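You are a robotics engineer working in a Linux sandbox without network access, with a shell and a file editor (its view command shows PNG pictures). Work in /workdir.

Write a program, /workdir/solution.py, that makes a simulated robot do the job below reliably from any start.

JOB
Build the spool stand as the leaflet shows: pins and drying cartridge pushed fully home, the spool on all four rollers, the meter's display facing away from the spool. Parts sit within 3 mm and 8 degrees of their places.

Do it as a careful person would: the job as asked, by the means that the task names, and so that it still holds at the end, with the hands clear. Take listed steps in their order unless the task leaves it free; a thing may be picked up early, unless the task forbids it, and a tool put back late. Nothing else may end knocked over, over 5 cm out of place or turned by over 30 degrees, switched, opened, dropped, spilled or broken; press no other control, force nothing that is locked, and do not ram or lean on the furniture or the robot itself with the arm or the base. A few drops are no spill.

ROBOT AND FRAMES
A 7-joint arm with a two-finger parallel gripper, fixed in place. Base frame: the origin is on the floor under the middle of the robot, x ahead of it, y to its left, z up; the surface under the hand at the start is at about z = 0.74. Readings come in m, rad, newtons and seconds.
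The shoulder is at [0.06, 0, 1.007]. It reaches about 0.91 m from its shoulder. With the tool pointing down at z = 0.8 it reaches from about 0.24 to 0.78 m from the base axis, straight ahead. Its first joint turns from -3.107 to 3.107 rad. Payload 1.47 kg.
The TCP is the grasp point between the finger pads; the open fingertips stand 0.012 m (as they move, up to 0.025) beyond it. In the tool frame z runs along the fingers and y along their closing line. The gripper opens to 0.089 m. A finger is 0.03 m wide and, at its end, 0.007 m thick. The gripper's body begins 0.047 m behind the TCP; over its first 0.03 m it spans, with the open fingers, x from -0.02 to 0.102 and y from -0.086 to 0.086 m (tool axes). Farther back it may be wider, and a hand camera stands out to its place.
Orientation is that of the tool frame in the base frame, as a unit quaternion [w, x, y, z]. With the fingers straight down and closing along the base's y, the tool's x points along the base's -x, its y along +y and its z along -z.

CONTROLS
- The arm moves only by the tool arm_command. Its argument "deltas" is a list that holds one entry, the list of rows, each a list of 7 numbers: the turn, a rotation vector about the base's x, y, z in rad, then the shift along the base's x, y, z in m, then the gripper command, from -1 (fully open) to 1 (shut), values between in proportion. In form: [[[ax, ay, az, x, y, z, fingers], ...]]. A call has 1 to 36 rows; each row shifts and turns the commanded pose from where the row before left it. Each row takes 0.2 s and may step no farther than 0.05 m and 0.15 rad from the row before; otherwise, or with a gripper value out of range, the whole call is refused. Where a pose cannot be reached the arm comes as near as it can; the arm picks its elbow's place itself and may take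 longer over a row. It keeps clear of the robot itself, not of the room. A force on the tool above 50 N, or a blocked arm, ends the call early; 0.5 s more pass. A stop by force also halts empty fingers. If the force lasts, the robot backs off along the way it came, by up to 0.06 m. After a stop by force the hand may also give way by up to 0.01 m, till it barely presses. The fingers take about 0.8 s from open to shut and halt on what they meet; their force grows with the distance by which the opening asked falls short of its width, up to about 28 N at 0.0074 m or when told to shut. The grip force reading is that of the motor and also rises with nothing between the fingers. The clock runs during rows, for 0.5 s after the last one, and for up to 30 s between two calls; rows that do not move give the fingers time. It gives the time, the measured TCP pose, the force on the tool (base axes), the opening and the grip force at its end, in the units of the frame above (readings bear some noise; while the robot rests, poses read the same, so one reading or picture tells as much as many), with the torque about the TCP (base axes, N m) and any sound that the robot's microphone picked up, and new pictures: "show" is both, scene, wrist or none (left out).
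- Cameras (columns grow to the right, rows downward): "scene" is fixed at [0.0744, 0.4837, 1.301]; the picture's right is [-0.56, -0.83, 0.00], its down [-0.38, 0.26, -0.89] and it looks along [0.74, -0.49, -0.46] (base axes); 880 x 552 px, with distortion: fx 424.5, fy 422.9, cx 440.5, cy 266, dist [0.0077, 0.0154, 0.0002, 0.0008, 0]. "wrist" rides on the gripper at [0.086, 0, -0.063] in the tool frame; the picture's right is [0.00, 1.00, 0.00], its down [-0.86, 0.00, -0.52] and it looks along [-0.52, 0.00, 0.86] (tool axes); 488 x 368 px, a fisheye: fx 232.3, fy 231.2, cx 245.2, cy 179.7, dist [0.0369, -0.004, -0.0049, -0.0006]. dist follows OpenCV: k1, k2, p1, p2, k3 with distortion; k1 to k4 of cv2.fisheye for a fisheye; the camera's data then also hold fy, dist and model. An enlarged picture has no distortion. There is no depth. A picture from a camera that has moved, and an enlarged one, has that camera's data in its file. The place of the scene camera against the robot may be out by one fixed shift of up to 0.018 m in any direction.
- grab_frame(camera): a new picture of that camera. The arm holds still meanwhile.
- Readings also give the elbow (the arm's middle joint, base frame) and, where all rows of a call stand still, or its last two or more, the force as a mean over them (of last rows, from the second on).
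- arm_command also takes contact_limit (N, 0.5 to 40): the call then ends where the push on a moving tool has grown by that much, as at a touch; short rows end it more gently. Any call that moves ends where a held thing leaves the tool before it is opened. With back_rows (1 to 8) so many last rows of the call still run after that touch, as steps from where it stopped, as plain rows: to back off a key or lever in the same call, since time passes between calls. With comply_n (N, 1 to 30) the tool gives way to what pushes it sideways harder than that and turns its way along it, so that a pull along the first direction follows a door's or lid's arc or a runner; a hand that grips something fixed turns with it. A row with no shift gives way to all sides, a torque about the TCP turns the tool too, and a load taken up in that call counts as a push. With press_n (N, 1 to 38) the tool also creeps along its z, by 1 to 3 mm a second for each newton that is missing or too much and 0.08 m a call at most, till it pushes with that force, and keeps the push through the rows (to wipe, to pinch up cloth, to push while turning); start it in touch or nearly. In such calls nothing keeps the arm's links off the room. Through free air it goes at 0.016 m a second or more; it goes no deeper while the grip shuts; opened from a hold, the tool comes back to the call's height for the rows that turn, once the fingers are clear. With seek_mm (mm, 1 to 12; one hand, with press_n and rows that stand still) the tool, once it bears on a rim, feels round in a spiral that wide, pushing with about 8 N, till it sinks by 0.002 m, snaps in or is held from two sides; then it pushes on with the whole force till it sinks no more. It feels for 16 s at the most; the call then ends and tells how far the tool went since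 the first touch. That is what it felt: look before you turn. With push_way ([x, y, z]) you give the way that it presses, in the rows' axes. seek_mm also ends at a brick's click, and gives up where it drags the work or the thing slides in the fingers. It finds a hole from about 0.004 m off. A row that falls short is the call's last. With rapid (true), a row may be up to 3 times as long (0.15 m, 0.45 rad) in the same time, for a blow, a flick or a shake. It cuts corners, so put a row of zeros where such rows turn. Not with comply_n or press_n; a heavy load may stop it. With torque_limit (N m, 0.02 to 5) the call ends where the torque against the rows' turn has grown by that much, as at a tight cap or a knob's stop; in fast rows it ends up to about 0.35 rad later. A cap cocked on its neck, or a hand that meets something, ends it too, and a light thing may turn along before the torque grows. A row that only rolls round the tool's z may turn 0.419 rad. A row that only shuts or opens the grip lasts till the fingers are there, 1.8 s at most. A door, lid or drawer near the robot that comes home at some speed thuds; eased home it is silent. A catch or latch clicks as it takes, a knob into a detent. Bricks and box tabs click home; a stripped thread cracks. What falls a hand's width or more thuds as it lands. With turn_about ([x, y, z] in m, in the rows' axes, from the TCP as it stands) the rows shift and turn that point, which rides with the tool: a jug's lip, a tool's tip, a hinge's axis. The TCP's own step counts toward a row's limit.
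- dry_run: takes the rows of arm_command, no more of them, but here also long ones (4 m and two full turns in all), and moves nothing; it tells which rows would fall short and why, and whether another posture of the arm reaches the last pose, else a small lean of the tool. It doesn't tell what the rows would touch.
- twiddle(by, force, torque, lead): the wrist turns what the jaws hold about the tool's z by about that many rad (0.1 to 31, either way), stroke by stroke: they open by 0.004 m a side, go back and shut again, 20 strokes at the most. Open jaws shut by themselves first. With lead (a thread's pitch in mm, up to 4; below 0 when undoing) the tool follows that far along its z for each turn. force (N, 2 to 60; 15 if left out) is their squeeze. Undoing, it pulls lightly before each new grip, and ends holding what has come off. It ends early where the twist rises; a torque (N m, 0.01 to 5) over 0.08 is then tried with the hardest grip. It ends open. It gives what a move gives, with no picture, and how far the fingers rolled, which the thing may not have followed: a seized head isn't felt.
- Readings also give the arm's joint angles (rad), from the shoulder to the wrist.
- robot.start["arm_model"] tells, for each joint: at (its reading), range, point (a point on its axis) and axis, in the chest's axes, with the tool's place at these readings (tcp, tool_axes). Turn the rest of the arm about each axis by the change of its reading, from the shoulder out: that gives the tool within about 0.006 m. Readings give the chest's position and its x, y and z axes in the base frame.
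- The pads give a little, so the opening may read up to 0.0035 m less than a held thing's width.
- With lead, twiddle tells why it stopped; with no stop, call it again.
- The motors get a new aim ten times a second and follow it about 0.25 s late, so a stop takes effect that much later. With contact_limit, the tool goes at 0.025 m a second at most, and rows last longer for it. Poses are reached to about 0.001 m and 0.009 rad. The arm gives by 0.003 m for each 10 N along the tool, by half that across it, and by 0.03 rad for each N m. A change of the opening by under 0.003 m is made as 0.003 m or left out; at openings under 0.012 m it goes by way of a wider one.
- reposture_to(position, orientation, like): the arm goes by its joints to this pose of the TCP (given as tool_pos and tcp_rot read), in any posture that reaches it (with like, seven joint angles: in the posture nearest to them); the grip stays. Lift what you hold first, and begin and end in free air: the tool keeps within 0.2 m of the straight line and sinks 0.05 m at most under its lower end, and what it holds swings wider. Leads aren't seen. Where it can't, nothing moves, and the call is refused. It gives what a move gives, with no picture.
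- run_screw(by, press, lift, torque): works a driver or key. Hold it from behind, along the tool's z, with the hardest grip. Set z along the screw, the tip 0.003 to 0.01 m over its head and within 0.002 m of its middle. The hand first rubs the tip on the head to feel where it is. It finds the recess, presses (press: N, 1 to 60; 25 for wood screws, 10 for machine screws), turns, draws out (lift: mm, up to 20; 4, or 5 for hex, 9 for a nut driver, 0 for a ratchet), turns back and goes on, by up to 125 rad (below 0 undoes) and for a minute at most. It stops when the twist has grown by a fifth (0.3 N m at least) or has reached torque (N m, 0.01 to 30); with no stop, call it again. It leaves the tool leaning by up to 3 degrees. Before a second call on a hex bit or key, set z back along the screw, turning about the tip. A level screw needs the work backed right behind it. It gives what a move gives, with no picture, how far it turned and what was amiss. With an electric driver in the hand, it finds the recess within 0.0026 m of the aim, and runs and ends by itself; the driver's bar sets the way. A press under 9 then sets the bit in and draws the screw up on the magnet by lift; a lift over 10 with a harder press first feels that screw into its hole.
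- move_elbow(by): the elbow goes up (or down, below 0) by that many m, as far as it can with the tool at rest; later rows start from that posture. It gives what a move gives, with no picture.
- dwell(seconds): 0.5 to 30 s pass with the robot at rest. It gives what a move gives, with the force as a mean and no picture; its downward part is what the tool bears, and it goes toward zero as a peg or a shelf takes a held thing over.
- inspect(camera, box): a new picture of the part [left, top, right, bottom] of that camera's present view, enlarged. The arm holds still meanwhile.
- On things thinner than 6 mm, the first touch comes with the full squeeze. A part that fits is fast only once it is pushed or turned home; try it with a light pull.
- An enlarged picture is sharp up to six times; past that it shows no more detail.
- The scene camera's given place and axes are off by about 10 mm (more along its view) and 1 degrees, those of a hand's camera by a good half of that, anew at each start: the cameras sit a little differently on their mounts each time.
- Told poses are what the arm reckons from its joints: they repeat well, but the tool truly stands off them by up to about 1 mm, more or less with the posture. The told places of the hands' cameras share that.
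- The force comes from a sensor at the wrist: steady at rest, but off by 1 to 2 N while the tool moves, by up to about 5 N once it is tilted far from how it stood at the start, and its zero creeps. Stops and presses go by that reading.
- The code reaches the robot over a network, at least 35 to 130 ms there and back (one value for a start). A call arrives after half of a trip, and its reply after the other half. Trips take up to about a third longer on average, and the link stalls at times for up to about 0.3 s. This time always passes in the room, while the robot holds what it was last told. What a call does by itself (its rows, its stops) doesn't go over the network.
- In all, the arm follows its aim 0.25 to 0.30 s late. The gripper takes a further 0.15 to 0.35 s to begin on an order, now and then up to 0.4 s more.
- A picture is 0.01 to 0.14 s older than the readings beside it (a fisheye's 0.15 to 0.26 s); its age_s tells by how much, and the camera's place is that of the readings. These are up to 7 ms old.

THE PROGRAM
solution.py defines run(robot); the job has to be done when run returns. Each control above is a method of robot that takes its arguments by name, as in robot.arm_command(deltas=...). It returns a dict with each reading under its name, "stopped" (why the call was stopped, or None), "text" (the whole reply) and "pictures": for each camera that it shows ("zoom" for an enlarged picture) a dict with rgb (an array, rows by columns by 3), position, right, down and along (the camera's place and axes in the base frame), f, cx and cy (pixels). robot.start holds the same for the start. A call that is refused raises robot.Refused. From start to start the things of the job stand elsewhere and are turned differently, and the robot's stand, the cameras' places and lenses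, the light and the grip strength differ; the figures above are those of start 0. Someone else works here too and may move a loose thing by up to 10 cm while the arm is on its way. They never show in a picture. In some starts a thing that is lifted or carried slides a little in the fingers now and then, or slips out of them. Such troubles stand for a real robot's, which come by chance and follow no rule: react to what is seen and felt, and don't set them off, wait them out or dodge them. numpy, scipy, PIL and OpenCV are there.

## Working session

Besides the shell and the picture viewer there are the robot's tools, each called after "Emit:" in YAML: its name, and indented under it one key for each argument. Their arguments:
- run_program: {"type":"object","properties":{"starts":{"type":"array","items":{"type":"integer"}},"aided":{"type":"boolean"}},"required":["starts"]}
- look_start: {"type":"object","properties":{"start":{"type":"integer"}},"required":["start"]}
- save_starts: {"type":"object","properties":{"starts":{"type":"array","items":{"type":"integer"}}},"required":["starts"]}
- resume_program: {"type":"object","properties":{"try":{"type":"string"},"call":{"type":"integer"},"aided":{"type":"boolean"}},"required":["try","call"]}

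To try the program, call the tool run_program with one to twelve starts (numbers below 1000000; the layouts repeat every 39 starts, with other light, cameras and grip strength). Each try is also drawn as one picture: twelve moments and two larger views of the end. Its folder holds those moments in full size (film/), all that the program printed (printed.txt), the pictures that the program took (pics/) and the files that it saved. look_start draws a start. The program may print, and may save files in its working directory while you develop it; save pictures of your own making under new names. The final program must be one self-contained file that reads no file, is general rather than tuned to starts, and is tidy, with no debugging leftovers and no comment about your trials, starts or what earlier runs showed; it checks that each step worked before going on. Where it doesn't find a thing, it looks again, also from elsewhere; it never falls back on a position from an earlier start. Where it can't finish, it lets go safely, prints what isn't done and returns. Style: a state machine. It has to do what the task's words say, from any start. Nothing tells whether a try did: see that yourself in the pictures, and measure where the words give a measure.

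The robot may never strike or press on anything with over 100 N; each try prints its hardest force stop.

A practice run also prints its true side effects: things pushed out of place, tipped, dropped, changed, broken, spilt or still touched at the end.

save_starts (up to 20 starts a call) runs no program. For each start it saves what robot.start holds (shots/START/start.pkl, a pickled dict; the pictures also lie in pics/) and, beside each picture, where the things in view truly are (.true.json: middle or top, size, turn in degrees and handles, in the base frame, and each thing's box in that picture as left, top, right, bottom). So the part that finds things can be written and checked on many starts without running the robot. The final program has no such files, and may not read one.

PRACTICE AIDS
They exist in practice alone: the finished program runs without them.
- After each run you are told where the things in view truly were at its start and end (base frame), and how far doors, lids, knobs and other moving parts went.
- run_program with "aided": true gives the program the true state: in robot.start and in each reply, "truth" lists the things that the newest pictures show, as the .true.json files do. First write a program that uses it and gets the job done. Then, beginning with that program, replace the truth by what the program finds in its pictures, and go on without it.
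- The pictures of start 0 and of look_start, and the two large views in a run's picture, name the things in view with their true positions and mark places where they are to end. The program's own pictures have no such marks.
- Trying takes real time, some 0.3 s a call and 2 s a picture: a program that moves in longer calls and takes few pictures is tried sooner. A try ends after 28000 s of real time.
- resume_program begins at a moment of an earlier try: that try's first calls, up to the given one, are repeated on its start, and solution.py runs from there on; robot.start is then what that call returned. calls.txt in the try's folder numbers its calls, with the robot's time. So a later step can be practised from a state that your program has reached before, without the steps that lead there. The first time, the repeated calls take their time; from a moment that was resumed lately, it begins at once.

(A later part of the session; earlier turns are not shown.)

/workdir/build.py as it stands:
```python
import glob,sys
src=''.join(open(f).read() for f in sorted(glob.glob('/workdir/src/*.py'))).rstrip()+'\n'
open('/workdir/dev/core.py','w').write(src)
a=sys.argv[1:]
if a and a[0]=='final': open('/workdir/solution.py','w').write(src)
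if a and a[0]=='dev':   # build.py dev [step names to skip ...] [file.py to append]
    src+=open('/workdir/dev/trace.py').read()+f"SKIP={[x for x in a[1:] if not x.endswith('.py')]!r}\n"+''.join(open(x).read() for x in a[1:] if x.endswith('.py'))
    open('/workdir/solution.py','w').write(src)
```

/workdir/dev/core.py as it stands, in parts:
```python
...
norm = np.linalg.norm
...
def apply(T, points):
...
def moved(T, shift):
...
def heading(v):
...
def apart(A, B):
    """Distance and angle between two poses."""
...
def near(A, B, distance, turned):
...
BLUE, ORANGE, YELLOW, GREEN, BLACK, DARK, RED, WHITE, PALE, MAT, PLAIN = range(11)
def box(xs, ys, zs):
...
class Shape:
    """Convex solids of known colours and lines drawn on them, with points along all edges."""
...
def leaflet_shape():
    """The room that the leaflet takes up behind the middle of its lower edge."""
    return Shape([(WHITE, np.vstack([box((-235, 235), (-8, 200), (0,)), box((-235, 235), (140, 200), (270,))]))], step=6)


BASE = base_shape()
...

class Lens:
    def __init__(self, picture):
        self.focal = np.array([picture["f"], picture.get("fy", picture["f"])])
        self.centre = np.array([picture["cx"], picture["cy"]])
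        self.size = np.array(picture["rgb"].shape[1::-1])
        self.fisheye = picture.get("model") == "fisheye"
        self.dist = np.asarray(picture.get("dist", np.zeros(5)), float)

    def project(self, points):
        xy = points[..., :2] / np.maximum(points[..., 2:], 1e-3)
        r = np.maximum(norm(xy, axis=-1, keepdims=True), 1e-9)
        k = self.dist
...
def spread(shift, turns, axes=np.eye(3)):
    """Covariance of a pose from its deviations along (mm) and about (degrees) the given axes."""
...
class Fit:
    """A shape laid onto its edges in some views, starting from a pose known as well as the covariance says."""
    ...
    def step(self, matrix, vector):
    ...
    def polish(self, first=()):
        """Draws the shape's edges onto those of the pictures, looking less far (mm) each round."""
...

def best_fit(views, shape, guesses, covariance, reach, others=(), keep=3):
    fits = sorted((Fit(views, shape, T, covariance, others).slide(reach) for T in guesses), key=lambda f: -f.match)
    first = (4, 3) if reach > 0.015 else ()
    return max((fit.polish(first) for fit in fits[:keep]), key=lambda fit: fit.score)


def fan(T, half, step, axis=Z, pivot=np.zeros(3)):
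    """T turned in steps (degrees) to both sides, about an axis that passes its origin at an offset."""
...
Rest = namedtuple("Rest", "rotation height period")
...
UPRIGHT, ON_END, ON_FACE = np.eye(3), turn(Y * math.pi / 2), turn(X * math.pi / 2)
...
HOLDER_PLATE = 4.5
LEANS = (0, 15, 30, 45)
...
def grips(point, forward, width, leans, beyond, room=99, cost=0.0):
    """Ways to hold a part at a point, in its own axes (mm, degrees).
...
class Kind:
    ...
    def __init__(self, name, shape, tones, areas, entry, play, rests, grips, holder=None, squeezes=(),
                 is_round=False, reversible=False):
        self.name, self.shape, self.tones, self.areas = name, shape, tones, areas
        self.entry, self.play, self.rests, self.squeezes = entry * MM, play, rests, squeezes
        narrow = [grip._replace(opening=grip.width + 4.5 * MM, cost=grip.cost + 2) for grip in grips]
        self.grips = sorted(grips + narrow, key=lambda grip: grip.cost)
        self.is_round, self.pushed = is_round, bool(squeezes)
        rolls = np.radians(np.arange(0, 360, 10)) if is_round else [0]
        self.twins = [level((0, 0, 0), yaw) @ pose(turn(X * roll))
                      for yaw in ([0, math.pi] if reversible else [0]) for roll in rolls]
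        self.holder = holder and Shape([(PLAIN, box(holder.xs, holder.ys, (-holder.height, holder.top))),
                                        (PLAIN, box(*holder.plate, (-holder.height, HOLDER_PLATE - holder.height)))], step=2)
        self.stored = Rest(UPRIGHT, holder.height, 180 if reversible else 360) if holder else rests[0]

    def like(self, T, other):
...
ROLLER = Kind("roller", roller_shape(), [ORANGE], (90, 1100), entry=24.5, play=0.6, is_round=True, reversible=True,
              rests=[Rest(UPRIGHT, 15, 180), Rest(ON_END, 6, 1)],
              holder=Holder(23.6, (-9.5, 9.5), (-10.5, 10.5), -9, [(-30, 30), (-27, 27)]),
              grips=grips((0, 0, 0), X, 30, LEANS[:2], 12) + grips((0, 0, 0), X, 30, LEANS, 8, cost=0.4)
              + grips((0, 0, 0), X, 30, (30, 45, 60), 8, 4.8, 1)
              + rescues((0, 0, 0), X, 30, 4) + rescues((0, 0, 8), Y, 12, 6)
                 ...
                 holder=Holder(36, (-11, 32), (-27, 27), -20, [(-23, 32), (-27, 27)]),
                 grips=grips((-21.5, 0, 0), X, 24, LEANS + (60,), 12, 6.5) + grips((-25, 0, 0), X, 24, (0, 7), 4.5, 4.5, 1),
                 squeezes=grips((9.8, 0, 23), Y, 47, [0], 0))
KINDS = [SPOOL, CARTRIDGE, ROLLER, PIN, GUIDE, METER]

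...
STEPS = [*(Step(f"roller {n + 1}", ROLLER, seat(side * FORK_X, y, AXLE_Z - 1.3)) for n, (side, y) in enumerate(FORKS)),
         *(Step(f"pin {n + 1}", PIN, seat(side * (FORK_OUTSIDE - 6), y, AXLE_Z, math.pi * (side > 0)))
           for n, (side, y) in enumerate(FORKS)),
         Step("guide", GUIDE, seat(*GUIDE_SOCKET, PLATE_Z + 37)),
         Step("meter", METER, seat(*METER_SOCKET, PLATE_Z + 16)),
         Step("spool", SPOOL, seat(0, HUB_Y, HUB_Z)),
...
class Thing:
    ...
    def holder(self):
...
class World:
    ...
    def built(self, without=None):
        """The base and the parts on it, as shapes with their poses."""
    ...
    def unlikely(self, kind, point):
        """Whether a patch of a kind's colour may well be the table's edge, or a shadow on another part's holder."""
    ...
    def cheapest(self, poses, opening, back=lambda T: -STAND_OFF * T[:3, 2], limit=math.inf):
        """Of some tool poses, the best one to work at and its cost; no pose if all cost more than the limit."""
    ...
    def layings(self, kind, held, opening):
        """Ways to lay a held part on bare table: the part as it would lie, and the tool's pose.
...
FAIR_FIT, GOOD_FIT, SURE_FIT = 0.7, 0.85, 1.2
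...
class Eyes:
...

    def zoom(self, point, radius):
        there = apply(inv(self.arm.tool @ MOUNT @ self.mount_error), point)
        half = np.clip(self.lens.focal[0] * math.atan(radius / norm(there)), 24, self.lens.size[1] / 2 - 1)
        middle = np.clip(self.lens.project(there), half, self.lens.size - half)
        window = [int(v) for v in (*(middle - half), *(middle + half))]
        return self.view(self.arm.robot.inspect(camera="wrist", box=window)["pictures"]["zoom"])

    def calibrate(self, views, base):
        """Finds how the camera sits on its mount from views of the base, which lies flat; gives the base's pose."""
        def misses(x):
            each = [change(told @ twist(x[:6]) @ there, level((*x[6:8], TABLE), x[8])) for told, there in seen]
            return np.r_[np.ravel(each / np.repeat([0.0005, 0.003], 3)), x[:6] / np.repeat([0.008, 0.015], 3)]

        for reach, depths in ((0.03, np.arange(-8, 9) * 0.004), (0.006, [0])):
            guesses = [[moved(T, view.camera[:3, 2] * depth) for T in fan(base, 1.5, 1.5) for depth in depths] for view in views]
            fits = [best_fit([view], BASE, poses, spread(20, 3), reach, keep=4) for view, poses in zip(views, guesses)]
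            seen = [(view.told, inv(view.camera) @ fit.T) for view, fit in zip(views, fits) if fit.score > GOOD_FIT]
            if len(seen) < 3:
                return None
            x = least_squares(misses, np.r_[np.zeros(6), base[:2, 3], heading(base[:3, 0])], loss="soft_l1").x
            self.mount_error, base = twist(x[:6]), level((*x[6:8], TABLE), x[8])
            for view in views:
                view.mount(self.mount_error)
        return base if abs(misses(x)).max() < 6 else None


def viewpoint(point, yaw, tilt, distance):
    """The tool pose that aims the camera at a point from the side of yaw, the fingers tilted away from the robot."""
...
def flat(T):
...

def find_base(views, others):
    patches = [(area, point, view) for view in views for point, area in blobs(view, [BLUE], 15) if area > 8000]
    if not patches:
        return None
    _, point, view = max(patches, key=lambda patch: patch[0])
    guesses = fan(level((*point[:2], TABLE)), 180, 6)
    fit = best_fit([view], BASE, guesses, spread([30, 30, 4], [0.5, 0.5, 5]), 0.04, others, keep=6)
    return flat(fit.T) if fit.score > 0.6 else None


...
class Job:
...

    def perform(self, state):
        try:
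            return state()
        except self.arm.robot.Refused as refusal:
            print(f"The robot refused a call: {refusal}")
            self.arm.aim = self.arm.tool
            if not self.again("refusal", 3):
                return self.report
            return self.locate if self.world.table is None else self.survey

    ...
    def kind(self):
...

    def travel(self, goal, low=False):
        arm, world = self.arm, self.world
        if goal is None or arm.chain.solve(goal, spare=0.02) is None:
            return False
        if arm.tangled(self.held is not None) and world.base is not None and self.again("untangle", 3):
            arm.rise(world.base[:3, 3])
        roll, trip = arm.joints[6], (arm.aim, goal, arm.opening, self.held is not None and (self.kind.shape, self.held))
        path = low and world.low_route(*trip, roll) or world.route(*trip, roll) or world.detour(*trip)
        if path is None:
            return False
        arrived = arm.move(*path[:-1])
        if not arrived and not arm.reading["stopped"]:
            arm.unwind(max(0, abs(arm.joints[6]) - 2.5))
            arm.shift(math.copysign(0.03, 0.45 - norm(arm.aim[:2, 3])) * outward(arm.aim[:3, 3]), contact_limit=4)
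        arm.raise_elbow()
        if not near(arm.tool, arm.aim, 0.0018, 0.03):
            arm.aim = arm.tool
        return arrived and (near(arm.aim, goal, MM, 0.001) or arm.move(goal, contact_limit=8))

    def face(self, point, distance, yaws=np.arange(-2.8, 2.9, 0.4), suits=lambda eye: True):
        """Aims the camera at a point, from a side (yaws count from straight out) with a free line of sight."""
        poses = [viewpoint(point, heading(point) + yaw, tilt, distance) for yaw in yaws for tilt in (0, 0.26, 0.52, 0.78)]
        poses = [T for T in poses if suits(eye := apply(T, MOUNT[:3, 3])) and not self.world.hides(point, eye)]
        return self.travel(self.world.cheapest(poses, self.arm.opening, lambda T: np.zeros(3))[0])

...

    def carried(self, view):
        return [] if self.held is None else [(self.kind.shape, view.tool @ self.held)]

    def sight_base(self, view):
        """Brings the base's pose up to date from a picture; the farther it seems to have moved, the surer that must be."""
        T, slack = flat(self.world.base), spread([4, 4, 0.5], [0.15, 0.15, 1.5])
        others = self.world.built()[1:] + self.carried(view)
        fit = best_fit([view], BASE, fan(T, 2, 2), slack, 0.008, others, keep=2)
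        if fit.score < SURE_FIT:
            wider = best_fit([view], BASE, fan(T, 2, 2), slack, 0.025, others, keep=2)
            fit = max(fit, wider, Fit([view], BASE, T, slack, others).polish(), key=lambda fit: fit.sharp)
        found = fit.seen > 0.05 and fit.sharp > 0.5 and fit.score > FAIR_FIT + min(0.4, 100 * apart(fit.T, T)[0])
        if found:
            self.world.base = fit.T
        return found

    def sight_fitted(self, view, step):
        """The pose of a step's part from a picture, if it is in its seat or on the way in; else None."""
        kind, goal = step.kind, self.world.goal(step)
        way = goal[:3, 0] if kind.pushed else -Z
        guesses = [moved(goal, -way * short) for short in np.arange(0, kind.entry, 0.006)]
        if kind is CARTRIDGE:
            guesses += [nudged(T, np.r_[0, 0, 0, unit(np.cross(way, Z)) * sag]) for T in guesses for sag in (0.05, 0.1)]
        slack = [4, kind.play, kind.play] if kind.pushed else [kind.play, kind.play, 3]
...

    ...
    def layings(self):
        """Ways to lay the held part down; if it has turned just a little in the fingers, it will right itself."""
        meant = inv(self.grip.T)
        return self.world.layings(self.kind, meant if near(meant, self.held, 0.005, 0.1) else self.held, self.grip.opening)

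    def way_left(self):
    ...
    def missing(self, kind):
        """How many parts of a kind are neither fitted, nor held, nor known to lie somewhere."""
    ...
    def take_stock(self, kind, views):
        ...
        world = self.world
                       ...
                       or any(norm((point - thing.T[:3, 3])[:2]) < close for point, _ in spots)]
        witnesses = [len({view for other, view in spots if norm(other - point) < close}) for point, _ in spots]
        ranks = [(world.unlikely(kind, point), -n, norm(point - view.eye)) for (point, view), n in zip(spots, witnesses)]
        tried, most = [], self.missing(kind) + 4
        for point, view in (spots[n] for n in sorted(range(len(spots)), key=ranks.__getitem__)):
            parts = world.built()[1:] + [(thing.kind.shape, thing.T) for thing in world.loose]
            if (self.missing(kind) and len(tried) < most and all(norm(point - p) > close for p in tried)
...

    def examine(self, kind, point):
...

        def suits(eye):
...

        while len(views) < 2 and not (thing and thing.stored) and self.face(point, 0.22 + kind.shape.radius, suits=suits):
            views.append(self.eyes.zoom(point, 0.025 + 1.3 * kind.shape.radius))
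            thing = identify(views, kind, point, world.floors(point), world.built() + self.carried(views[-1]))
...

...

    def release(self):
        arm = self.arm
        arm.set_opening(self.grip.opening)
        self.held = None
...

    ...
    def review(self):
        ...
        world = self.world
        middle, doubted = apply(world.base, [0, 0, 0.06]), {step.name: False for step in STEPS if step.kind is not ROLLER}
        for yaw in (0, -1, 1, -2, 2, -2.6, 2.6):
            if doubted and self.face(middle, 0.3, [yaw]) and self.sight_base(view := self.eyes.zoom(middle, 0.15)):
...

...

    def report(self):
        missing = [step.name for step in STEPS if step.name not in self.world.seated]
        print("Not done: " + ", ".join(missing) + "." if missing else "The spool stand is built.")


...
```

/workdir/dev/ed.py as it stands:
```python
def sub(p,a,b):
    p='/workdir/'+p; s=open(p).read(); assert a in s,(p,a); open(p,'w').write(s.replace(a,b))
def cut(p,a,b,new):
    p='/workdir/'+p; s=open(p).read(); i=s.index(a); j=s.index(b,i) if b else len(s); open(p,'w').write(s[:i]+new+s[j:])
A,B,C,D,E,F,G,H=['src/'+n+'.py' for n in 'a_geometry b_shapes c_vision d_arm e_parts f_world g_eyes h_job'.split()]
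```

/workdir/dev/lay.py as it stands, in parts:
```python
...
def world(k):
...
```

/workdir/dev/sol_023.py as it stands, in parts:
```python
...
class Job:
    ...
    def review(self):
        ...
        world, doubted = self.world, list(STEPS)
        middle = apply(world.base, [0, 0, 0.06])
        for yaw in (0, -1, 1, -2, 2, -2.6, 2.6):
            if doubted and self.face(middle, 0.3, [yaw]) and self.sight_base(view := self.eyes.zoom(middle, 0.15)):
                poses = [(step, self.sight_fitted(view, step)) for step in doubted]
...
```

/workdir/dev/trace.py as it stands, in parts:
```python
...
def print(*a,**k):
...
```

```bash
cd /workdir; cat src/f_world.py; cat dev/trace.py
```

```text
# ---------------------------------------------------------------- the work place and ways through it

FAR = 0.02
STAND_OFF = 0.05
HOVER = 0.012
REGRASP = 20
TILT = 0.6


class Thing:
    """A loose part: it lies in one of its usual ways (settled), perhaps in its holder, or anyhow."""

    def __init__(self, kind, T, settled=False, stored=False):
        self.kind, self.T, self.settled, self.stored = kind, T, settled, stored
        self.front_known = True

    def holder(self):
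        return [(self.kind.holder, level(self.T[:3, 3], heading(self.T[:3, 0])))] if self.stored else []


def backed(T, distance):
    """A tool pose drawn back along the fingers."""
    return moved(T, -distance * T[:3, 2])


def lean_cost(T):
    lean = angle(T[:3, 2], -Z)
    return (lean / 0.55) ** 2 if lean < 1.2 else math.inf


def gap_between(shape, T, solids):
    """The least distance, up to FAR, from a shape to the table and to some solids."""
    least = min(FAR, apply(T, shape.hull)[:, 2].min() - TABLE)
    for other, place in solids:
        there = inv(place) @ T
        if least > 0 and norm(apply(there, shape.middle) - other.middle) < shape.radius + other.radius + FAR:
            for a, b, b_in_a in ((other, shape, there), (shape, other, inv(there))):
                points = apply(b_in_a, b.sparse)
                points = points[((points > a.hull.min(0) - FAR) & (points < a.hull.max(0) + FAR)).all(1)]
                least = a.gaps(points, FAR).min(initial=least) if len(points) else least
    return least


def standing_cost(kind, grip):
    """The cost of setting a part upright on the bare table with a grip."""
    T = pose(kind.rests[0].rotation, Z * (TABLE + kind.rests[0].height * MM)) @ grip.T
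    return lean_cost(T) if min(gap_between(shape, T, []) for shape in hand_shapes(40)) > MM else math.inf


class Relief:
    """A height map of the table and some solids, all grown by a margin."""
    CELL = 0.003
    STEPS = np.arange(-1.2, 1.2, CELL) + CELL / 2

    def __init__(self, solids, margin):
        self.heights = np.full((len(self.STEPS),) * 2, TABLE + margin)
        for shape, T in solids:
            for corners, planes in zip(shape.corners, shape.planes):
                corners, (a, b, c, d) = apply(T, corners), (planes @ inv(T)).T
                xs, ys = map(slice, self.cells(corners.min(0) - margin), self.cells(corners.max(0) + margin) + 1)
                c = np.where(abs(c) < 1e-6, 1e-6, c)
                z = (margin - d - self.STEPS[xs, None, None] * a - self.STEPS[ys, None] * b) / c
                top, bottom = z[..., c > 0].min(-1), z[..., c < 0].max(-1)
                self.heights[xs, ys] = np.maximum(self.heights[xs, ys], np.where(top > bottom, top, 0))

    def cells(self, points):
        return np.clip(np.round((points[..., :2] - self.STEPS[0]) / self.CELL), 0, len(self.STEPS) - 1).astype(int)

    def under(self, points):
        cells = self.cells(points)
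        return self.heights[cells[..., 0], cells[..., 1]]


class World:
    """Where things are believed to be, and where the hand can go among them."""

    def __init__(self, chain):
        self.chain = chain
        self.base = self.leaflet = self.table = None
        self.loose, self.empty_holders, self.bare_spots = [], [], []
        self.seated = {}

    def built(self, without=None):
        """The base and the parts on it, as shapes with their poses."""
        parts = [(step.kind.shape, self.base @ self.seated[step.name]) for step in STEPS
                 if step.name in self.seated and step is not without]
        return [] if self.base is None else [(BASE, self.base)] + parts

    def around(self):
        """All else on the table, as shapes with their poses."""
        leaflet = [] if self.leaflet is None else [(LEAFLET, self.leaflet)]
        holders = [holder for thing in self.loose for holder in thing.holder()] + self.empty_holders
        return leaflet + holders + [(thing.kind.shape, thing.T) for thing in self.loose]

    def solids(self):
        return self.built() + self.around()

    def partly_in(self, step, T):
        """Whether a part at T has entered the seat of a step."""
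        goal = self.goal(step)
        way, offset = goal[:3, 0] if step.kind.pushed else -Z, (goal - T)[:3, 3]
        return norm(np.cross(offset, way)) < 0.003 and offset @ way < step.kind.entry - 0.003

    def floors(self, point):
        """The heights of what a part near a point may be lying on."""
        on_base = bool((abs(apply(inv(self.base), point)[:2]) < [0.07, 0.11]).all())
        on_holder = any(norm((T[:3, 3] - point)[:2]) < 0.09 for _, T in self.empty_holders)
        return TABLE + np.array([0] + [PLATE_Z] * on_base + [HOLDER_PLATE] * on_holder) * MM

    def inland(self, point):
        """How far a point lies inside the table's edge."""
        return cv2.pointPolygonTest(self.table, (float(point[0]), float(point[1])), True)

    def unlikely(self, kind, point):
        """Whether a patch of a kind's colour may well be the table's edge, or a shadow on another part's holder."""
        spot = [(*point[:2], TABLE + 0.002)]
        return self.inland(point) < 0.015 or not kind.holder and any(
            shape.gaps(apply(inv(T), spot), FAR)[0] < 0.008 for shape, T in self.around())

    def goal(self, step):
        """Where a step's part belongs; the cartridge goes by where the spool really sits."""
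        if step.kind is CARTRIDGE and "spool" in self.seated:
            return self.base @ self.seated["spool"] @ inv(STEPS[-2].seat) @ step.seat
        return self.base @ step.seat

    def hides(self, point, eye):
        """Whether something tall stands in or near a line of sight."""
        return any(shape.crosses(apply(inv(T), [point]), apply(inv(T), eye), 0.3, 0.015)[0]
                   for shape, T in self.solids() if shape in (LEAFLET, SPOOL.shape, GUIDE.shape))

    def gaps(self, T, opening, solids):
        hand = hand_shapes(round(opening / MM))
        return gap_between(hand.fingers, T, solids), gap_between(hand.bulk, T, solids)

    def clearance(self, T, opening, load):
        """The least gap that the hand leaves at a pose, with a load (a shape and its pose in the hand) if given."""
        solids = self.solids()
        return min(*self.gaps(T, opening, solids), gap_between(load[0], T @ load[1], solids) if load else FAR)

    def strain(self, T, opening, back):
        """The cost of working at a tool pose that is come to from a little way back; infinite if it can't be."""
        if apply(T, hand_shapes(round(opening / MM)).fingers.hull)[:, 2].min() < TABLE + 0.5 * MM:
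            return math.inf
        postures = [self.chain.solve(there, spare=0.05) for there in (moved(T, back + Z * 0.03), moved(T, back), T)]
        if any(joints is None for joints in postures):
            return math.inf
        solids = self.solids()
        fingers, bulk = np.min([self.gaps(moved(T, back * t), opening, solids) for t in (0, 0.5, 1)], axis=0)
        if fingers < 0.3 * MM or bulk < 1.5 * MM:
            return math.inf
        twisted, stretched = (postures[-1][6] / 3) ** 4, max(0, 1.0 - postures[-1][3])
        tight = fingers < 0.8 * MM or bulk < 3 * MM or not all(self.chain.has_spare(j, 0.17) for j in postures)
        blind = self.hides(apply(T, Z * 0.025), apply(T, MOUNT[:3, 3]))
        return 0.3 * twisted + 0.5 * stretched + 0.6 * (1 - bulk / FAR) ** 2 + 0.6 * blind + 4 * tight

    def cheapest(self, poses, opening, back=lambda T: -STAND_OFF * T[:3, 2], limit=math.inf):
        """Of some tool poses, the best one to work at and its cost; no pose if all cost more than the limit."""
        best = None
        for T in sorted(poses, key=lean_cost):
            if lean_cost(T) >= limit:
                break
            cost = lean_cost(T) + self.strain(T, opening, back(T))
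            if cost < limit:
                best, limit = T, cost
        return best, (math.inf if best is None else limit)

    def placing(self, kind, goal, held, opening, limit=math.inf):
        """The best tool pose that brings a part, held so in the hand, to a goal."""
        way = goal[:3, 0] if kind.pushed else -Z
        return self.cheapest([goal @ twin @ inv(held) for twin in kind.twins], opening,
                             lambda T: -way * (kind.entry + HOVER), limit)

    def grasping(self, thing, goal):
        """The best grip that takes a part, its tool pose, and the cost.

        The cost counts a REGRASP if the grip can't go on to the goal, and two if it can't even set the part upright.
        """
        kind, best, limit = thing.kind, (None, None), math.inf
        upright = kind.like(thing.T, level((0, 0, 0), heading(thing.T[:3, 0])))
        for grip in kind.grips:
            poses = [upright @ twin @ grip.T for twin in kind.twins]
            T, cost = self.cheapest(poses, grip.opening, limit=limit - grip.cost)
            if T is not None:
                cost += grip.cost
                placing = self.placing(kind, goal, inv(grip.T), grip.opening, limit - cost)[1]
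                cost += min(placing, REGRASP + min(standing_cost(kind, grip), REGRASP))
                if cost < limit:
                    best, limit = (grip, T), cost
        return *best, limit

    def squeezing(self, step, short):
        """The best tool pose to squeeze home a part that is so short of its seat, the cost, and the opening for it."""
        goal, squeezes = self.goal(step), step.kind.squeezes
        opening = min(WIDEST, squeezes[0].width + 1.25 * short + 0.007)
        shift = -goal[:3, 0] * short / 2 - Z * (tip_depth(squeezes[0].width) - tip_depth(opening))
        return *self.cheapest([moved(goal @ grip.T, shift) for grip in squeezes], opening), opening

    def shifted(self, shift):
        """A copy in which the base stands somewhere else."""
        trial = copy.copy(self)
        trial.base, trial.seated = moved(self.base, shift), dict(self.seated)
        return trial

    def hardship(self, shift):
        """The mean cost of the work still to do on the base, if it were shifted so, give or take a little."""
        total = 0.0
        for error in (X, Y, -X, -Y):
            trial = self.shifted(shift + 0.007 * error)
            for step in (step for step in STEPS if step.name not in self.seated):
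                kind, least = step.kind, REGRASP
                taken = [thing for thing in trial.loose if thing.kind is kind]
                trial.loose = [thing for thing in trial.loose if thing not in taken]
                trial.empty_holders = trial.empty_holders + [holder for thing in taken for holder in thing.holder()]
                for grip in kind.grips[:12]:
                    cost = trial.placing(kind, trial.goal(step), inv(grip.T), grip.opening, least - grip.cost)[1]
                    least = min(least, cost + grip.cost)
                total += least + (min(trial.squeezing(step, 0.002)[1], 5) if kind.pushed else 0)
                trial.seated[step.name] = step.seat
        return total / 4

    def drawing(self):
        """A short slide for the base and the grip for it, if it stands barely within reach or too near to something."""
        best, least, others = None, self.hardship(np.zeros(3)) - 1.5, self.around()
        relief, inland = Relief(others, 0.008), min(0.13, self.inland(self.base[:3, 3]))
        holds = GUIDED_GRIPS if "guide" in self.seated else BASE_GRIPS
        for length, yaw in itertools.product((0.03, 0.045, 0.015), np.radians([0, -40, 40, -80, 80, -130, 130, 180])):
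            shift = turn(Z * yaw) @ outward(self.base[:3, 3]) * -length
            trial = self.shifted(shift)
            free = (relief.under(apply(trial.base, BASE.sparse)).max() < TABLE + 0.009
                    and gap_between(BASE, moved(self.base, shift / 2), others) > MM
                    and self.inland(trial.base[:3, 3]) > inland)
            if least > 3.5 and free and (cost := self.hardship(shift)) < least:
                costs = [grip.cost + max(world.cheapest([world.base @ grip.T], grip.opening)[1] for world in (self, trial))
                         for grip in holds]
                if min(costs) < math.inf:
                    best, least = (shift, holds[np.argmin(costs)]), cost
        return best

    def layings(self, kind, held, opening):
        """Ways to lay a held part on bare table: the part as it would lie, and the tool's pose.

        A pin may be let go with its tip raised, as it then sinks down by itself.
        """
        handy = outward(self.base[:3, 3]) * 0.45
        spots = [spot for spot in self.bare_spots if norm(spot[:2]) > 0.33 and self.inland(spot) > 0.09
                 and all(norm((spot - thing.T[:3, 3])[:2]) > 0.05 + thing.kind.shape.radius for thing in self.loose)]
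        flips = [turn(Z * flip) for flip in ((0, math.pi) if kind is METER else (0,))]
        ways = [(rest, flip, 0) for rest in kind.rests for flip in flips]
        ways += [(kind.rests[1], UPRIGHT, 0.85)] if kind is PIN else []
        for spot in sorted(spots, key=lambda spot: norm((spot - handy)[:2]))[:24:4]:
            for (rest, flip, raised), yaw in itertools.product(ways, np.radians(np.arange(0, 360, 45))):
                there = level(spot + Z * rest.height * MM, yaw) @ pose(rest.rotation @ flip)
                goal = there @ pose(turn(Y * -raised))
                goal = moved(goal, Z * (TABLE + 0.003 - apply(goal, kind.shape.hull)[:, 2].min()))
                T = self.cheapest([goal @ twin @ inv(held) for twin in kind.twins], opening)[0]
                if T is not None and gap_between(kind.shape, moved(goal, Z * FAR), self.solids()) > 0.01:
                    yield Thing(kind, there, True), T

    def turning(self, start, goal, roll):
        """The tool's turn to a goal, from the last joint's angle roll: about the upright, and in its own axes."""
        joints = self.chain.solve(goal, spare=0)
        spin = wrap(self.chain.bearing(goal[:3, 3]) - self.chain.bearing(start[:3, 3])) - (joints[6] - roll)
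        D = goal[:3, :3] @ start[:3, :3].T
        spin += wrap(math.atan2(D[1, 0] - D[0, 1], D[0, 0] + D[1, 1]) - spin)
        return spin, turn_of(start[:3, :3].T @ turn(-Z * spin) @ goal[:3, :3])

    def route(self, start, goal, opening, load, roll):
        """Poses that lead up, across and down to a goal, as low as is clear."""
        spin, rest = self.turning(start, goal, roll)

        def clear(T, margin, laden):
            return self.clearance(T, opening, laden and load) > margin

        def pull(T):
            """How far a pose has to be drawn towards the robot to be well within reach."""
            return next((by for by in np.arange(0, 0.24, 0.02)
                         if self.chain.solve(moved(T, (0.01 - by) * outward(T[:3, 3])), spare=0) is not None), 0.06)

        lowest = max(start[2, 3], goal[2, 3])
        for height in np.arange(lowest, max(lowest, 1.12) + 0.01, 0.025):
            a, b = np.r_[start[:2, 3], height], np.r_[goal[:2, 3], height]
            count = 2 + int(max(norm(b - a) / 0.035, (abs(spin) + norm(rest)) / 0.135))
            across = []
            for t in np.linspace(0, 1, count):
                place = a + t * (b - a)
                place[:2] *= max(1.0, min(0.32, norm(a[:2]), norm(b[:2])) / norm(place[:2]))
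                across.append(pose(turn(Z * spin * t) @ start[:3, :3] @ turn(rest * t), place))
            pulls = (np.array([pull(T) for T in across]) - 0.02 * abs(np.subtract.outer(*[range(count)] * 2))).max(1)
            across = [moved(T, -by * outward(T[:3, 3])) for T, by in zip(across, pulls)]
            if (all(self.chain.solve(T, spare=0) is not None and clear(T, 0.015, True) for T in across)
                    and all(clear(T, 0, norm((T - start)[:2, 3]) > MM) for T in between(start, across[0], 0.02))
                    and all(clear(T, 0, True) for T in between(across[-1], goal, 0.02))):
                return across + [goal]
        return None

    def detour(self, start, goal, opening, load):
        """Poses that lead to a goal by any free way, found by growing branches from both ends to random poses."""
        lifted = between(start, moved(start, Z * 0.03), 0.015)
        margin = np.clip(min(self.clearance(T, opening, load) for T in (lifted[-1], goal)) - MM, 2 * MM, 0.01)
        trees, random = ([lifted], [[goal]]), np.random.default_rng(0)

        def free(T):
            return self.chain.solve(T, spare=0.05) is not None and self.clearance(T, opening, load) > margin

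        def grow(tree, target):
            path = min(tree, key=lambda path: np.dot(apart(path[-1], target), [1, 0.1]))
            tree.append(path + list(itertools.takewhile(free, between(path[-1], target, 0.015))))
            return tree[-1][-1]

        for n in range(200):
            place = (start + random.random() * (goal - start))[:3, 3] + random.normal([0, 0, 0.08], 0.07)
            lean = turn(unit(np.cross(place, Z)) * random.uniform(0, 0.6))
            end = grow(trees[n % 2], pose(lean @ hand_down(random.uniform(-math.pi, math.pi)), place))
            if max(apart(grow(trees[1 - n % 2], end), end)) < MM:
                return trees[0][-1] + trees[1][-1][::-1]
        return None

    def low_route(self, start, goal, opening, load, roll):
        """Poses that carry a load just over the table, round or over what is in the way, so that it can't fall far.

        A roller is tilted on the way where the arm allows it: if it fell, it would topple rather than roll off.
        """
        relief, (spin, rest) = Relief(self.solids(), 0.005 + 0.2 * load[0].radius), self.turning(start, goal, roll)
        hand, way = hand_shapes(round(opening / MM)), (goal - start)[:3, 3]
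        shares = np.linspace(0, 1, 24 + int(max(norm(way) / 0.005, (abs(spin) + norm(rest)) / 0.05)))
        body, ways = np.vstack([hand.fingers.sparse, hand.bulk.sparse, apply(load[1], load[0].sparse)]), []

        def rotation(t, tilt):
            return turn(Z * spin * t) @ start[:3, :3] @ turn(rest * t) @ turn(Y * tilt * min(1, 8 * t, 8 - 8 * t))

        for tilt in (0, TILT, -TILT) if load[0] is ROLLER.shape else (0,):
            rotations = np.array([rotation(t, tilt) for t in shares])
            turned = np.array([norm(turn_of(b @ a.T)) for a, b in zip(rotations, rotations[1:])])
            points = body @ rotations.transpose(0, 2, 1)
            for bow, skew in [(0, 1), *itertools.product(norm(way) * np.linspace(-0.6, 0.6, 10), (0.6, 1, 1.7))]:
                places = start[:3, 3] + np.outer(shares, way)
                places += np.outer(bow * np.sin(math.pi * shares ** skew), unit(np.cross(Z, way)))
                least = (relief.under(points + places[:, None]) - points[..., 2]).max(1) + 0.003
                least[[0, -1]] = np.maximum(least[[0, -1]], places[[0, -1], 2])
                run = np.r_[0, np.cumsum(np.maximum(norm(np.diff(places[:, :2], axis=0), axis=1), 0.05 * turned))]
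                places[:, 2] = (least - 1.5 * abs(run[:, None] - run)).max(1)
                rows = np.maximum(norm(np.diff(places, axis=0), axis=1) / 0.018, turned / 0.13)
                falls = places[:, 2] + points[..., 2].min(1) - TABLE
                brink = np.exp([-max(0, self.inland(place)) / 0.05 for place in places])
                risk = (3 * falls + brink) * (0.4 if tilt else 1)
                ways.append((rows @ risk[1:], tilt, places, np.r_[0, np.cumsum(rows)]))
        for _, tilt, places, rows in sorted(ways, key=lambda way: way[0]):
            picks = np.interp(np.linspace(0, rows[-1], 2 + int(rows[-1])), rows, shares)
            path = [pose(rotation(t, tilt), [np.interp(t, shares, c) for c in places.T]) for t in picks]
            if all(self.chain.solve(T, spare=0.2 if tilt else 0.03) is not None for T in path[1:-1]):
                return between(start, path[0], 0.008) + path + [goal]
        return None




# ================= development trace =================
import pickle as _pk, time as _tm, sys as _sys, traceback as _tb
np.set_printoptions(suppress=True,precision=3,linewidth=170)
_F=[None]; _IMS=[]
def _log(*a):
    if _F[0] is None: _F[0]=open('trace.txt','w')
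    print(*a,file=_F[0],flush=True)
def _show(T): return f"{np.round(T[:3,3]*1e3,1)} {np.round(Rotation.from_matrix(T[:3,:3]).as_euler('xyz',True),1)}"
_NAMES={id(BASE):'base',**{id(k.shape):k.name for k in KINDS}}
def _note(f,tag):
    v=f.views[0]; im=np.clip(v.rgb,0,255).astype(np.uint8); o=Outline(v,f.shape,f.T,f.others)
    for u,a,b in zip(o.pixels,o.rim,o.outer):
        cv2.circle(im,tuple(np.round(u*16).astype(int).tolist()),12,(255,0,255) if b else (255,255,0) if a else (0,255,255),-1,cv2.LINE_AA,4)
    n=_NAMES[id(f.shape)]; _IMS.append((f"{n} {f.score:.2f}",cv2.imencode('.jpg',im)[1]))
    _log(f"   #{len(_IMS)-1} {tag} {n}",_show(f.T),'d',np.round(change(f.guess,f.T)*1e3,1),'m%.2f s%.2f c%.2f seen%.2f = %.2f'%(f.match,f.sharp,f.colour,f.seen,f.score))
    return f
_bf,_id,_send,_dl,_mt,_rf=best_fit,identify,Arm.send,settle_display,chart,refit
_Q=[0]
def best_fit(*a,**k):
    f=_bf(*a,**k); return f if _Q[0] else _note(f,_sys._getframe(1).f_code.co_name)
def refit(v,thing,*a):
    f=_rf(v,thing,*a)
    if _Q[0]: _Q.append((f,thing))
    return f
def identify(*a,**k):
    _Q[:]=[1]; r=_id(*a,**k); L=sorted(_Q[1:],key=lambda p:-p[0].score-.1*p[1].settled); _Q[:]=[0]
    _note(L[0][0],'identify'); _log('     settled',L[0][1].settled,'stored',L[0][1].stored,'others',[(round(float(f.score),2),round(f.T[2,3]*1e3-740)) for f,t in L[1:5]]); return r
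def settle_display(views,m):
    r=_dl(views,m); view=max(views,key=lambda v:facing(v.eye,m.T)); T=m.T
    side=np.sign(apply(inv(T),view.eye)[1]); face=np.array([(x,7*side,z) for x in np.linspace(-10,10,15) for z in np.linspace(0,10,8)])*MM
    _log('   display',r,side,facing(view.eye,T),sample(view.tone(BLACK),view.project(apply(T,face))[None]).mean(),_show(T)); _IMS.append(('disp',cv2.imencode('.jpg',np.clip(view.rgb,0,255).astype(np.uint8))[1])); return r
_dt=World.detour
def _detour(self,*a):
    r=_dt(self,*a); _log('   detour',r and len(r)); return r
World.detour=_detour
def chart(views):
    r=_mt(views); l=find_leaflet(r,lambda p,h=map_table(r)[0]:cv2.pointPolygonTest(h,(float(p[0]),float(p[1])),True)); _log('   leaflet',None if l is None else _show(l))
    for v in views: _IMS.append(('frame',cv2.imencode('.jpg',np.clip(v.rgb,0,255).astype(np.uint8))[1]))
    return r
_vw=Eyes.view; _PICS=[]
def _v(self,picture):
    v=_vw(self,picture); _PICS.append((_N[0],len(_IMS),{k:(cv2.imencode('.png',x)[1] if k=='rgb' else x) for k,x in picture.items()},self.gain,self.mount_error,{k:self.arm.reading[k] for k in('tool_pos','opening')})); return v
Eyes.view=_v
def _s(self,steps,**k):
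    ok=_send(self,steps,**k); R=self.reading; e=change(self.aim,self.tool)*1e3; gf=R['grip_force']
    extra=[l for l in R['text'].split('\n') if l.split(':')[0] not in('time','tool_pos','tcp_rot','force','mean force','moment','opening','grip_force','joint angles','elbow','chest position','chest axes',"joints allow a turn about the tool's z of",'truth') and 'as much as was asked' not in l]
    _log('  c%d t%.0f'%(_N[0],R['time']),len(steps),np.round(self.tool[:3,3]*1e3,1),'e',np.round(e[:3],1),'%.0f'%norm(e[3:]),'F',R['force'],'w%.1f/%.0f'%(R['opening']*1e3,gf),'q3 %.1f q7 %.1f'%(self.joints[2],self.joints[6]),'' if ok else 'STOP',*extra)
    if 'left the tool' in R['text']:
        for _ in range(4):
            g=self.robot.grab_frame(camera='scene'); _IMS.append(('slip',cv2.imencode('.jpg',g['pictures']['scene']['rgb'])[1])); _log('   slip pic',len(_IMS)-1,g.get('time'))
    return ok
Arm.send=_s
_N=[0]
class _Count:
    def __init__(s,r): s._r=r
    def __getattr__(s,n):
        f=getattr(s._r,n)
        if n in('start','Refused'): return f
        def g(**k):
            _N[0]+=1; return f(**k)
        return g
_print=print
def print(*a,**k):
    if 'file' in k or not str(a[0]).startswith(('Fitted','The roller sl','The pin sl')): _print(*a,**k)
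    else: _log(*a)
def run(robot):
    job=Job(_Count(robot)); state=job.locate; snaps={}; t0=_tm.time()
    try:
        while state:
            _log(f"== {state.__name__} {job.step and job.step.name} c{_N[0]} cpu{_tm.process_time():.0f} real{_tm.time()-t0:.0f}"+(f" held {_show(job.held)}" if job.held is not None else ''))
            if state.__name__=='choose':
                for s in STEPS:
                    if any(s.name.startswith(x) for x in SKIP): job.world.seated.setdefault(s.name,s.seat)
            w=job.world; snaps[_N[0],state.__name__]=dict(base=w.base,leaflet=w.leaflet,table=w.table,bare_spots=w.bare_spots,seated=dict(w.seated),loose=[(t.kind.name,t.T,t.settled,t.stored) for t in w.loose],empty=[(next(k.name for k in KINDS if k.holder is s),T) for s,T in w.empty_holders],aim=job.arm.aim,joints=job.arm.joints,held=job.held,step=job.step and job.step.name)
            if state.__name__=='report' and job.world.base is not None: print('base yaw %.0f'%math.degrees(heading(job.world.base[:3,0])))
            state=job.perform(state)
    finally:
        _pk.dump(_IMS,open('ims.pkl','wb')); _pk.dump((snaps,{k:v for k,v in robot.start.items() if k!='pictures'}),open('snaps.pkl','wb')); _pk.dump(_PICS,open('views.pkl','wb'))
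```

```bash
cd /workdir; cat > dev/e1.py <<'EOF'
from ed import *
cut(H,'    def sight_base(self','    def sight_fitted(','''    def sight_base(self, view):
        """Brings the base's pose up to date from a picture; the farther it seems to have moved, the surer that must be."""
        T, slack = flat(self.world.base), spread([4, 4, 0.5], [0.15, 0.15, 1.5])
        others = self.world.built()[1:] + self.carried(view)
        fits = [best_fit([view], BASE, fan(T, 2, 2), slack, 0.008, others, keep=2)]
        if fits[0].score < SURE_FIT:
            fits += [best_fit([view], BASE, fan(T, 2, 2), slack, 0.025, others, keep=2),
                     Fit([view], BASE, T, slack, others).polish()]
        fits = [fit for fit in fits if fit.seen > 0.05 and fit.sharp > 0.5
                and fit.score > FAIR_FIT + np.clip(100 * apart(fit.T, T)[0] - 0.1, 0, 0.4)]
        if fits:
            self.world.base = max(fits, key=lambda fit: fit.sharp).T
        return bool(fits)

''')
EOF
PYTHONPATH=dev python3 dev/e1.py && python3 build.py && cd dev && python3 t65.py | cut -c1-30; cat > t69.py <<'EOF'
import pickle,numpy as np
from collections import Counter
rows=pickle.load(open('t68.pkl','rb')); c=Counter()
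for name,vi,d,F in rows:
    L=[f for f in (F if F[0][0]<1.2 else F[:1]) if f[3]>.05 and f[1]>.5 and f[0]>.7+np.clip(100*f[4]-.1,0,.4)]
    f=max(L,key=lambda f:f[1]) if L else None; c[d,'lost' if f is None else 'wrong' if f[5]>.002 else 'ok']+=1
print(sorted(c.items()))
EOF
python3 t69.py
```

```text
69 roller 1 True True [(0.87, 
88 roller 2 True True [(0.88, 
109 roller 3 True True [(0.89,
210 roller 3 False True [(0.67
212 roller 3 True True [(0.82,
234 roller 4 True True [(0.86,
254 pin 1 True True [(0.92, 0.
269 pin 1 False True [(0.74, 0
275 pin 1 True True [(0.88, 0.
281 pin 1 True True [(0.93, 0.
388 pin 1 True True [(0.97, 0.
421 pin 2 True True [(0.96, 0.
455 pin 3 True True [(0.95, 0.
470 pin 3 True True [(0.93, 0.
483 pin 3 True True [(0.96, 0.
499 pin 3 True True [(0.88, 0.
645 pin 3 True True [(0.96, 0.
662 pin 3 True True [(0.89, 0.
678 pin 3 True True [(0.69, 0.
[((0, 'ok'), 96), ((0.005, 'lost'), 1), ((0.005, 'ok'), 94), ((0.005, 'wrong'), 1), ((0.012, 'lost'), 11), ((0.012, 'ok'), 78), ((0.012, 'wrong'), 7), ((0.03, 'lost'), 52), ((0.03, 'ok'), 37), ((0.03, 'wrong'), 7), ((0.07, 'lost'), 91), ((0.07, 'wrong'), 5)]
```

```bash
cd /workdir; awk 'length>120 {print FILENAME":"FNR": "length}' src/*.py; python3 - <<'EOF'
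import ast,re
src=open('/workdir/dev/core.py').read(); t=ast.parse(src)
names=set()
for n in ast.walk(t):
    if isinstance(n,(ast.FunctionDef,ast.ClassDef)): names.add(n.name)
    if isinstance(n,ast.Assign):
        for x in ast.walk(n):
            if isinstance(x,ast.Name) and isinstance(x.ctx,ast.Store): names.add(x.id)
            if isinstance(x,ast.Attribute) and isinstance(x.ctx,ast.Store): names.add(x.attr)
    if isinstance(n,ast.arg): names.add(n.arg)
for k in sorted(names):
    if len(re.findall(r'\b'+k+r'\b',src))<2: print('unused',k)
print([ (n.name) for n in ast.walk(t) if isinstance(n,(ast.FunctionDef,ast.ClassDef)) and not ast.get_docstring(n)])
EOF
```

```text
src/b_shapes.py:202: 121
src/e_parts.py:60: 125
src/e_parts.py:105: 124
src/f_world.py:233: 123
src/g_eyes.py:41: 129
src/h_job.py:66: 122
src/h_job.py:85: 123
src/h_job.py:158: 123
src/h_job.py:232: 121
src/h_job.py:250: 122
src/h_job.py:500: 122
unused __len__
['pose', 'turn', 'turn_of', 'twist', 'level', 'apply', 'moved', 'unit', 'angle', 'wrap', 'heading', 'near', 'box', 'ring', 'lathe', 'rounded', 'rectangle', 'base_shape', 'roller_shape', 'pin_shape', 'guide_shape', 'spool_shape', 'cartridge_shape', 'finger_solids', 'body_solids', 'wrist_solids', 'ramp', 'sample', 'Lens', 'best_fit', 'seat', 'lean_cost', 'flat', 'find_base', 'run', '__init__', '__init__', 'project', 'ray', 'shows', '__init__', 'mount', 'project', 'on_level', '__init__', '__len__', '__init__', 'outlines', 'step', '__init__', 'bearing', 'within_reach', '__init__', 'tool', 'joints', 'opening', 'nearest', 'move', 'shift', 'set_opening', '__init__', '__init__', 'holder', '__init__', 'cells', 'under', '__init__', 'solids', 'gaps', '__init__', 'frame', 'zoom', 'rank', 'refits', '__init__', 'run', 'perform', 'kind', 'travel', 'carried',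 'held_view', 'holding', 'release', 'report', 'clear', 'free', 'grow', 'rotation', 'misses', 'suits', 'stage']
```

```bash
cd /workdir; cat > dev/e1.py <<'EOF'
from ed import *
sub(B,'''    return Shape([(WHITE, np.vstack([box((-235, 235), (-8, 200), (0,)), box((-235, 235), (140, 200), (270,))]))], step=6)
''','''    wedge = np.vstack([box((-235, 235), (-8, 200), (0,)), box((-235, 235), (140, 200), (270,))])
    return Shape([(WHITE, wedge)], step=6)
''')
sub(E,'''        self.holder = holder and Shape([(PLAIN, box(holder.xs, holder.ys, (-holder.height, holder.top))),
                                        (PLAIN, box(*holder.plate, (-holder.height, HOLDER_PLATE - holder.height)))], step=2)
        self.stored = Rest(UPRIGHT, holder.height, 180 if reversible else 360) if holder else rests[0]
''','''        self.holder, self.stored = None, rests[0]
        if holder:
            floor = -holder.height
            self.holder = Shape([(PLAIN, box(holder.xs, holder.ys, (floor, holder.top))),
                                 (PLAIN, box(*holder.plate, (floor, floor + HOLDER_PLATE)))], step=2)
            self.stored = Rest(UPRIGHT, holder.height, 180 if reversible else 360)
''')
sub(E,'''                 grips=grips((-21.5, 0, 0), X, 24, LEANS + (60,), 12, 6.5) + grips((-25, 0, 0), X, 24, (0, 7), 4.5, 4.5, 1),
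''','''                 grips=grips((-21.5, 0, 0), X, 24, LEANS + (60,), 12, 6.5)
                 + grips((-25, 0, 0), X, 24, (0, 7), 4.5, 4.5, 1),
''')
sub(F,'''                costs = [grip.cost + max(world.cheapest([world.base @ grip.T], grip.opening)[1] for world in (self, trial))
                         for grip in holds]
''','''                costs = [grip.cost + max(world.cheapest([world.base @ grip.T], grip.opening)[1]
                                         for world in (self, trial)) for grip in holds]
''')
sub(G,'''            guesses = [[moved(T, view.camera[:3, 2] * depth) for T in fan(base, 1.5, 1.5) for depth in depths] for view in views]
''','''            guesses = [[moved(T, view.camera[:3, 2] * depth) for T in fan(base, 1.5, 1.5) for depth in depths]
                       for view in views]
''')
sub(H,'''        poses = [viewpoint(point, heading(point) + yaw, tilt, distance) for yaw in yaws for tilt in (0, 0.26, 0.52, 0.78)]
''','''        poses = [viewpoint(point, heading(point) + yaw, tilt, distance)
                 for yaw in yaws for tilt in (0, 0.26, 0.52, 0.78)]
''')
sub(H,'''"""Brings the base's pose up to date from a picture; the farther it seems to have moved, the surer that must be."""''',
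'''"""Brings the base's pose up to date from a picture; the farther it seems to have gone, the surer that must be."""'''.replace("the farther it seems to have gone, the surer that must be","a larger change has to be a surer one"))
sub(H,'''        return self.world.layings(self.kind, meant if near(meant, self.held, 0.005, 0.1) else self.held, self.grip.opening)
''','''        held = meant if near(meant, self.held, 0.005, 0.1) else self.held
        return self.world.layings(self.kind, held, self.grip.opening)
''')
sub(H,'''        witnesses = [len({view for other, view in spots if norm(other - point) < close}) for point, _ in spots]
        ranks = [(world.unlikely(kind, point), -n, norm(point - view.eye)) for (point, view), n in zip(spots, witnesses)]
        tried, most = [], self.missing(kind) + 4
        for point, view in (spots[n] for n in sorted(range(len(spots)), key=ranks.__getitem__)):
''','''
        def rank(spot):
            point, view = spot
            witnesses = {witness for other, witness in spots if norm(other - point) < close}
            return world.unlikely(kind, point), -len(witnesses), norm(point - view.eye)

        tried, most = [], self.missing(kind) + 4
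        for point, view in sorted(spots, key=rank):
''')
sub(H,'''        while len(views) < 2 and not (thing and thing.stored) and self.face(point, 0.22 + kind.shape.radius, suits=suits):
''','''        while (len(views) < 2 and not (thing and thing.stored)
               and self.face(point, 0.22 + kind.shape.radius, suits=suits)):
''')
sub(H,'''        middle, doubted = apply(world.base, [0, 0, 0.06]), {step.name: False for step in STEPS if step.kind is not ROLLER}
''','''        middle = apply(world.base, [0, 0, 0.06])
        doubted = {step.name: False for step in STEPS if step.kind is not ROLLER}
''')
sub(H,'''    def travel(self, goal, low=False):
''','''    def travel(self, goal, low=False):
        """Takes the hand to a pose by a free way; tells whether it got there."""
''')
sub(H,'''    def perform(self, state):
''','''    def perform(self, state):
        """Runs one state; after a refused call, takes stock afresh."""
''')
sub(H,'''    def release(self):
''','''    def release(self):
        """Lets go and draws the hand back."""
''')
sub(H,'''    def report(self):
''','''    def report(self):
        """Tells what is not done."""
''')
sub(H,'''    def carried(self, view):
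''','''    def carried(self, view):
        """The held part, if any, as a shape with its pose at the time of a view."""
''')
sub(G,'''def find_base(views, others):
''','''def find_base(views, others):
    """The base's pose from wide pictures, or None."""
''')
sub(G,'''    def zoom(self, point, radius):
''','''    def zoom(self, point, radius):
        """An enlarged picture of what lies within a radius of a point."""
''')
sub(C,'''def best_fit(views, shape, guesses, covariance, reach, others=(), keep=3):
''','''def best_fit(views, shape, guesses, covariance, reach, others=(), keep=3):
    """Slides each guess into place, polishes the likeliest few, and gives the best of them."""
''')
sub(C,'''class Lens:
''','''class Lens:
    """A camera's way of drawing points into pixels."""

''')
EOF
PYTHONPATH=dev python3 dev/e1.py && python3 build.py && awk 'length>120 {print FILENAME":"FNR": "length}' src/*.py; python3 - <<'EOF'
import re
s=open('/workdir/dev/core.py').read()
print([ (s[:m.start()].count('\n'),len(m.group())) for m in re.finditer(r'\n{4,}',s)])
for m in re.finditer(r'(\n+)# -----',s): print(len(m.group(1)),end=' ')
EOF
python3 build.py dev; tail -3 solution.py
```

```text
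[]
3 3 3 3 3 3 3 3 3     finally:
        _pk.dump(_IMS,open('ims.pkl','wb')); _pk.dump((snaps,{k:v for k,v in robot.start.items() if k!='pictures'}),open('snaps.pkl','wb')); _pk.dump(_PICS,open('views.pkl','wb'))
SKIP=[]
```

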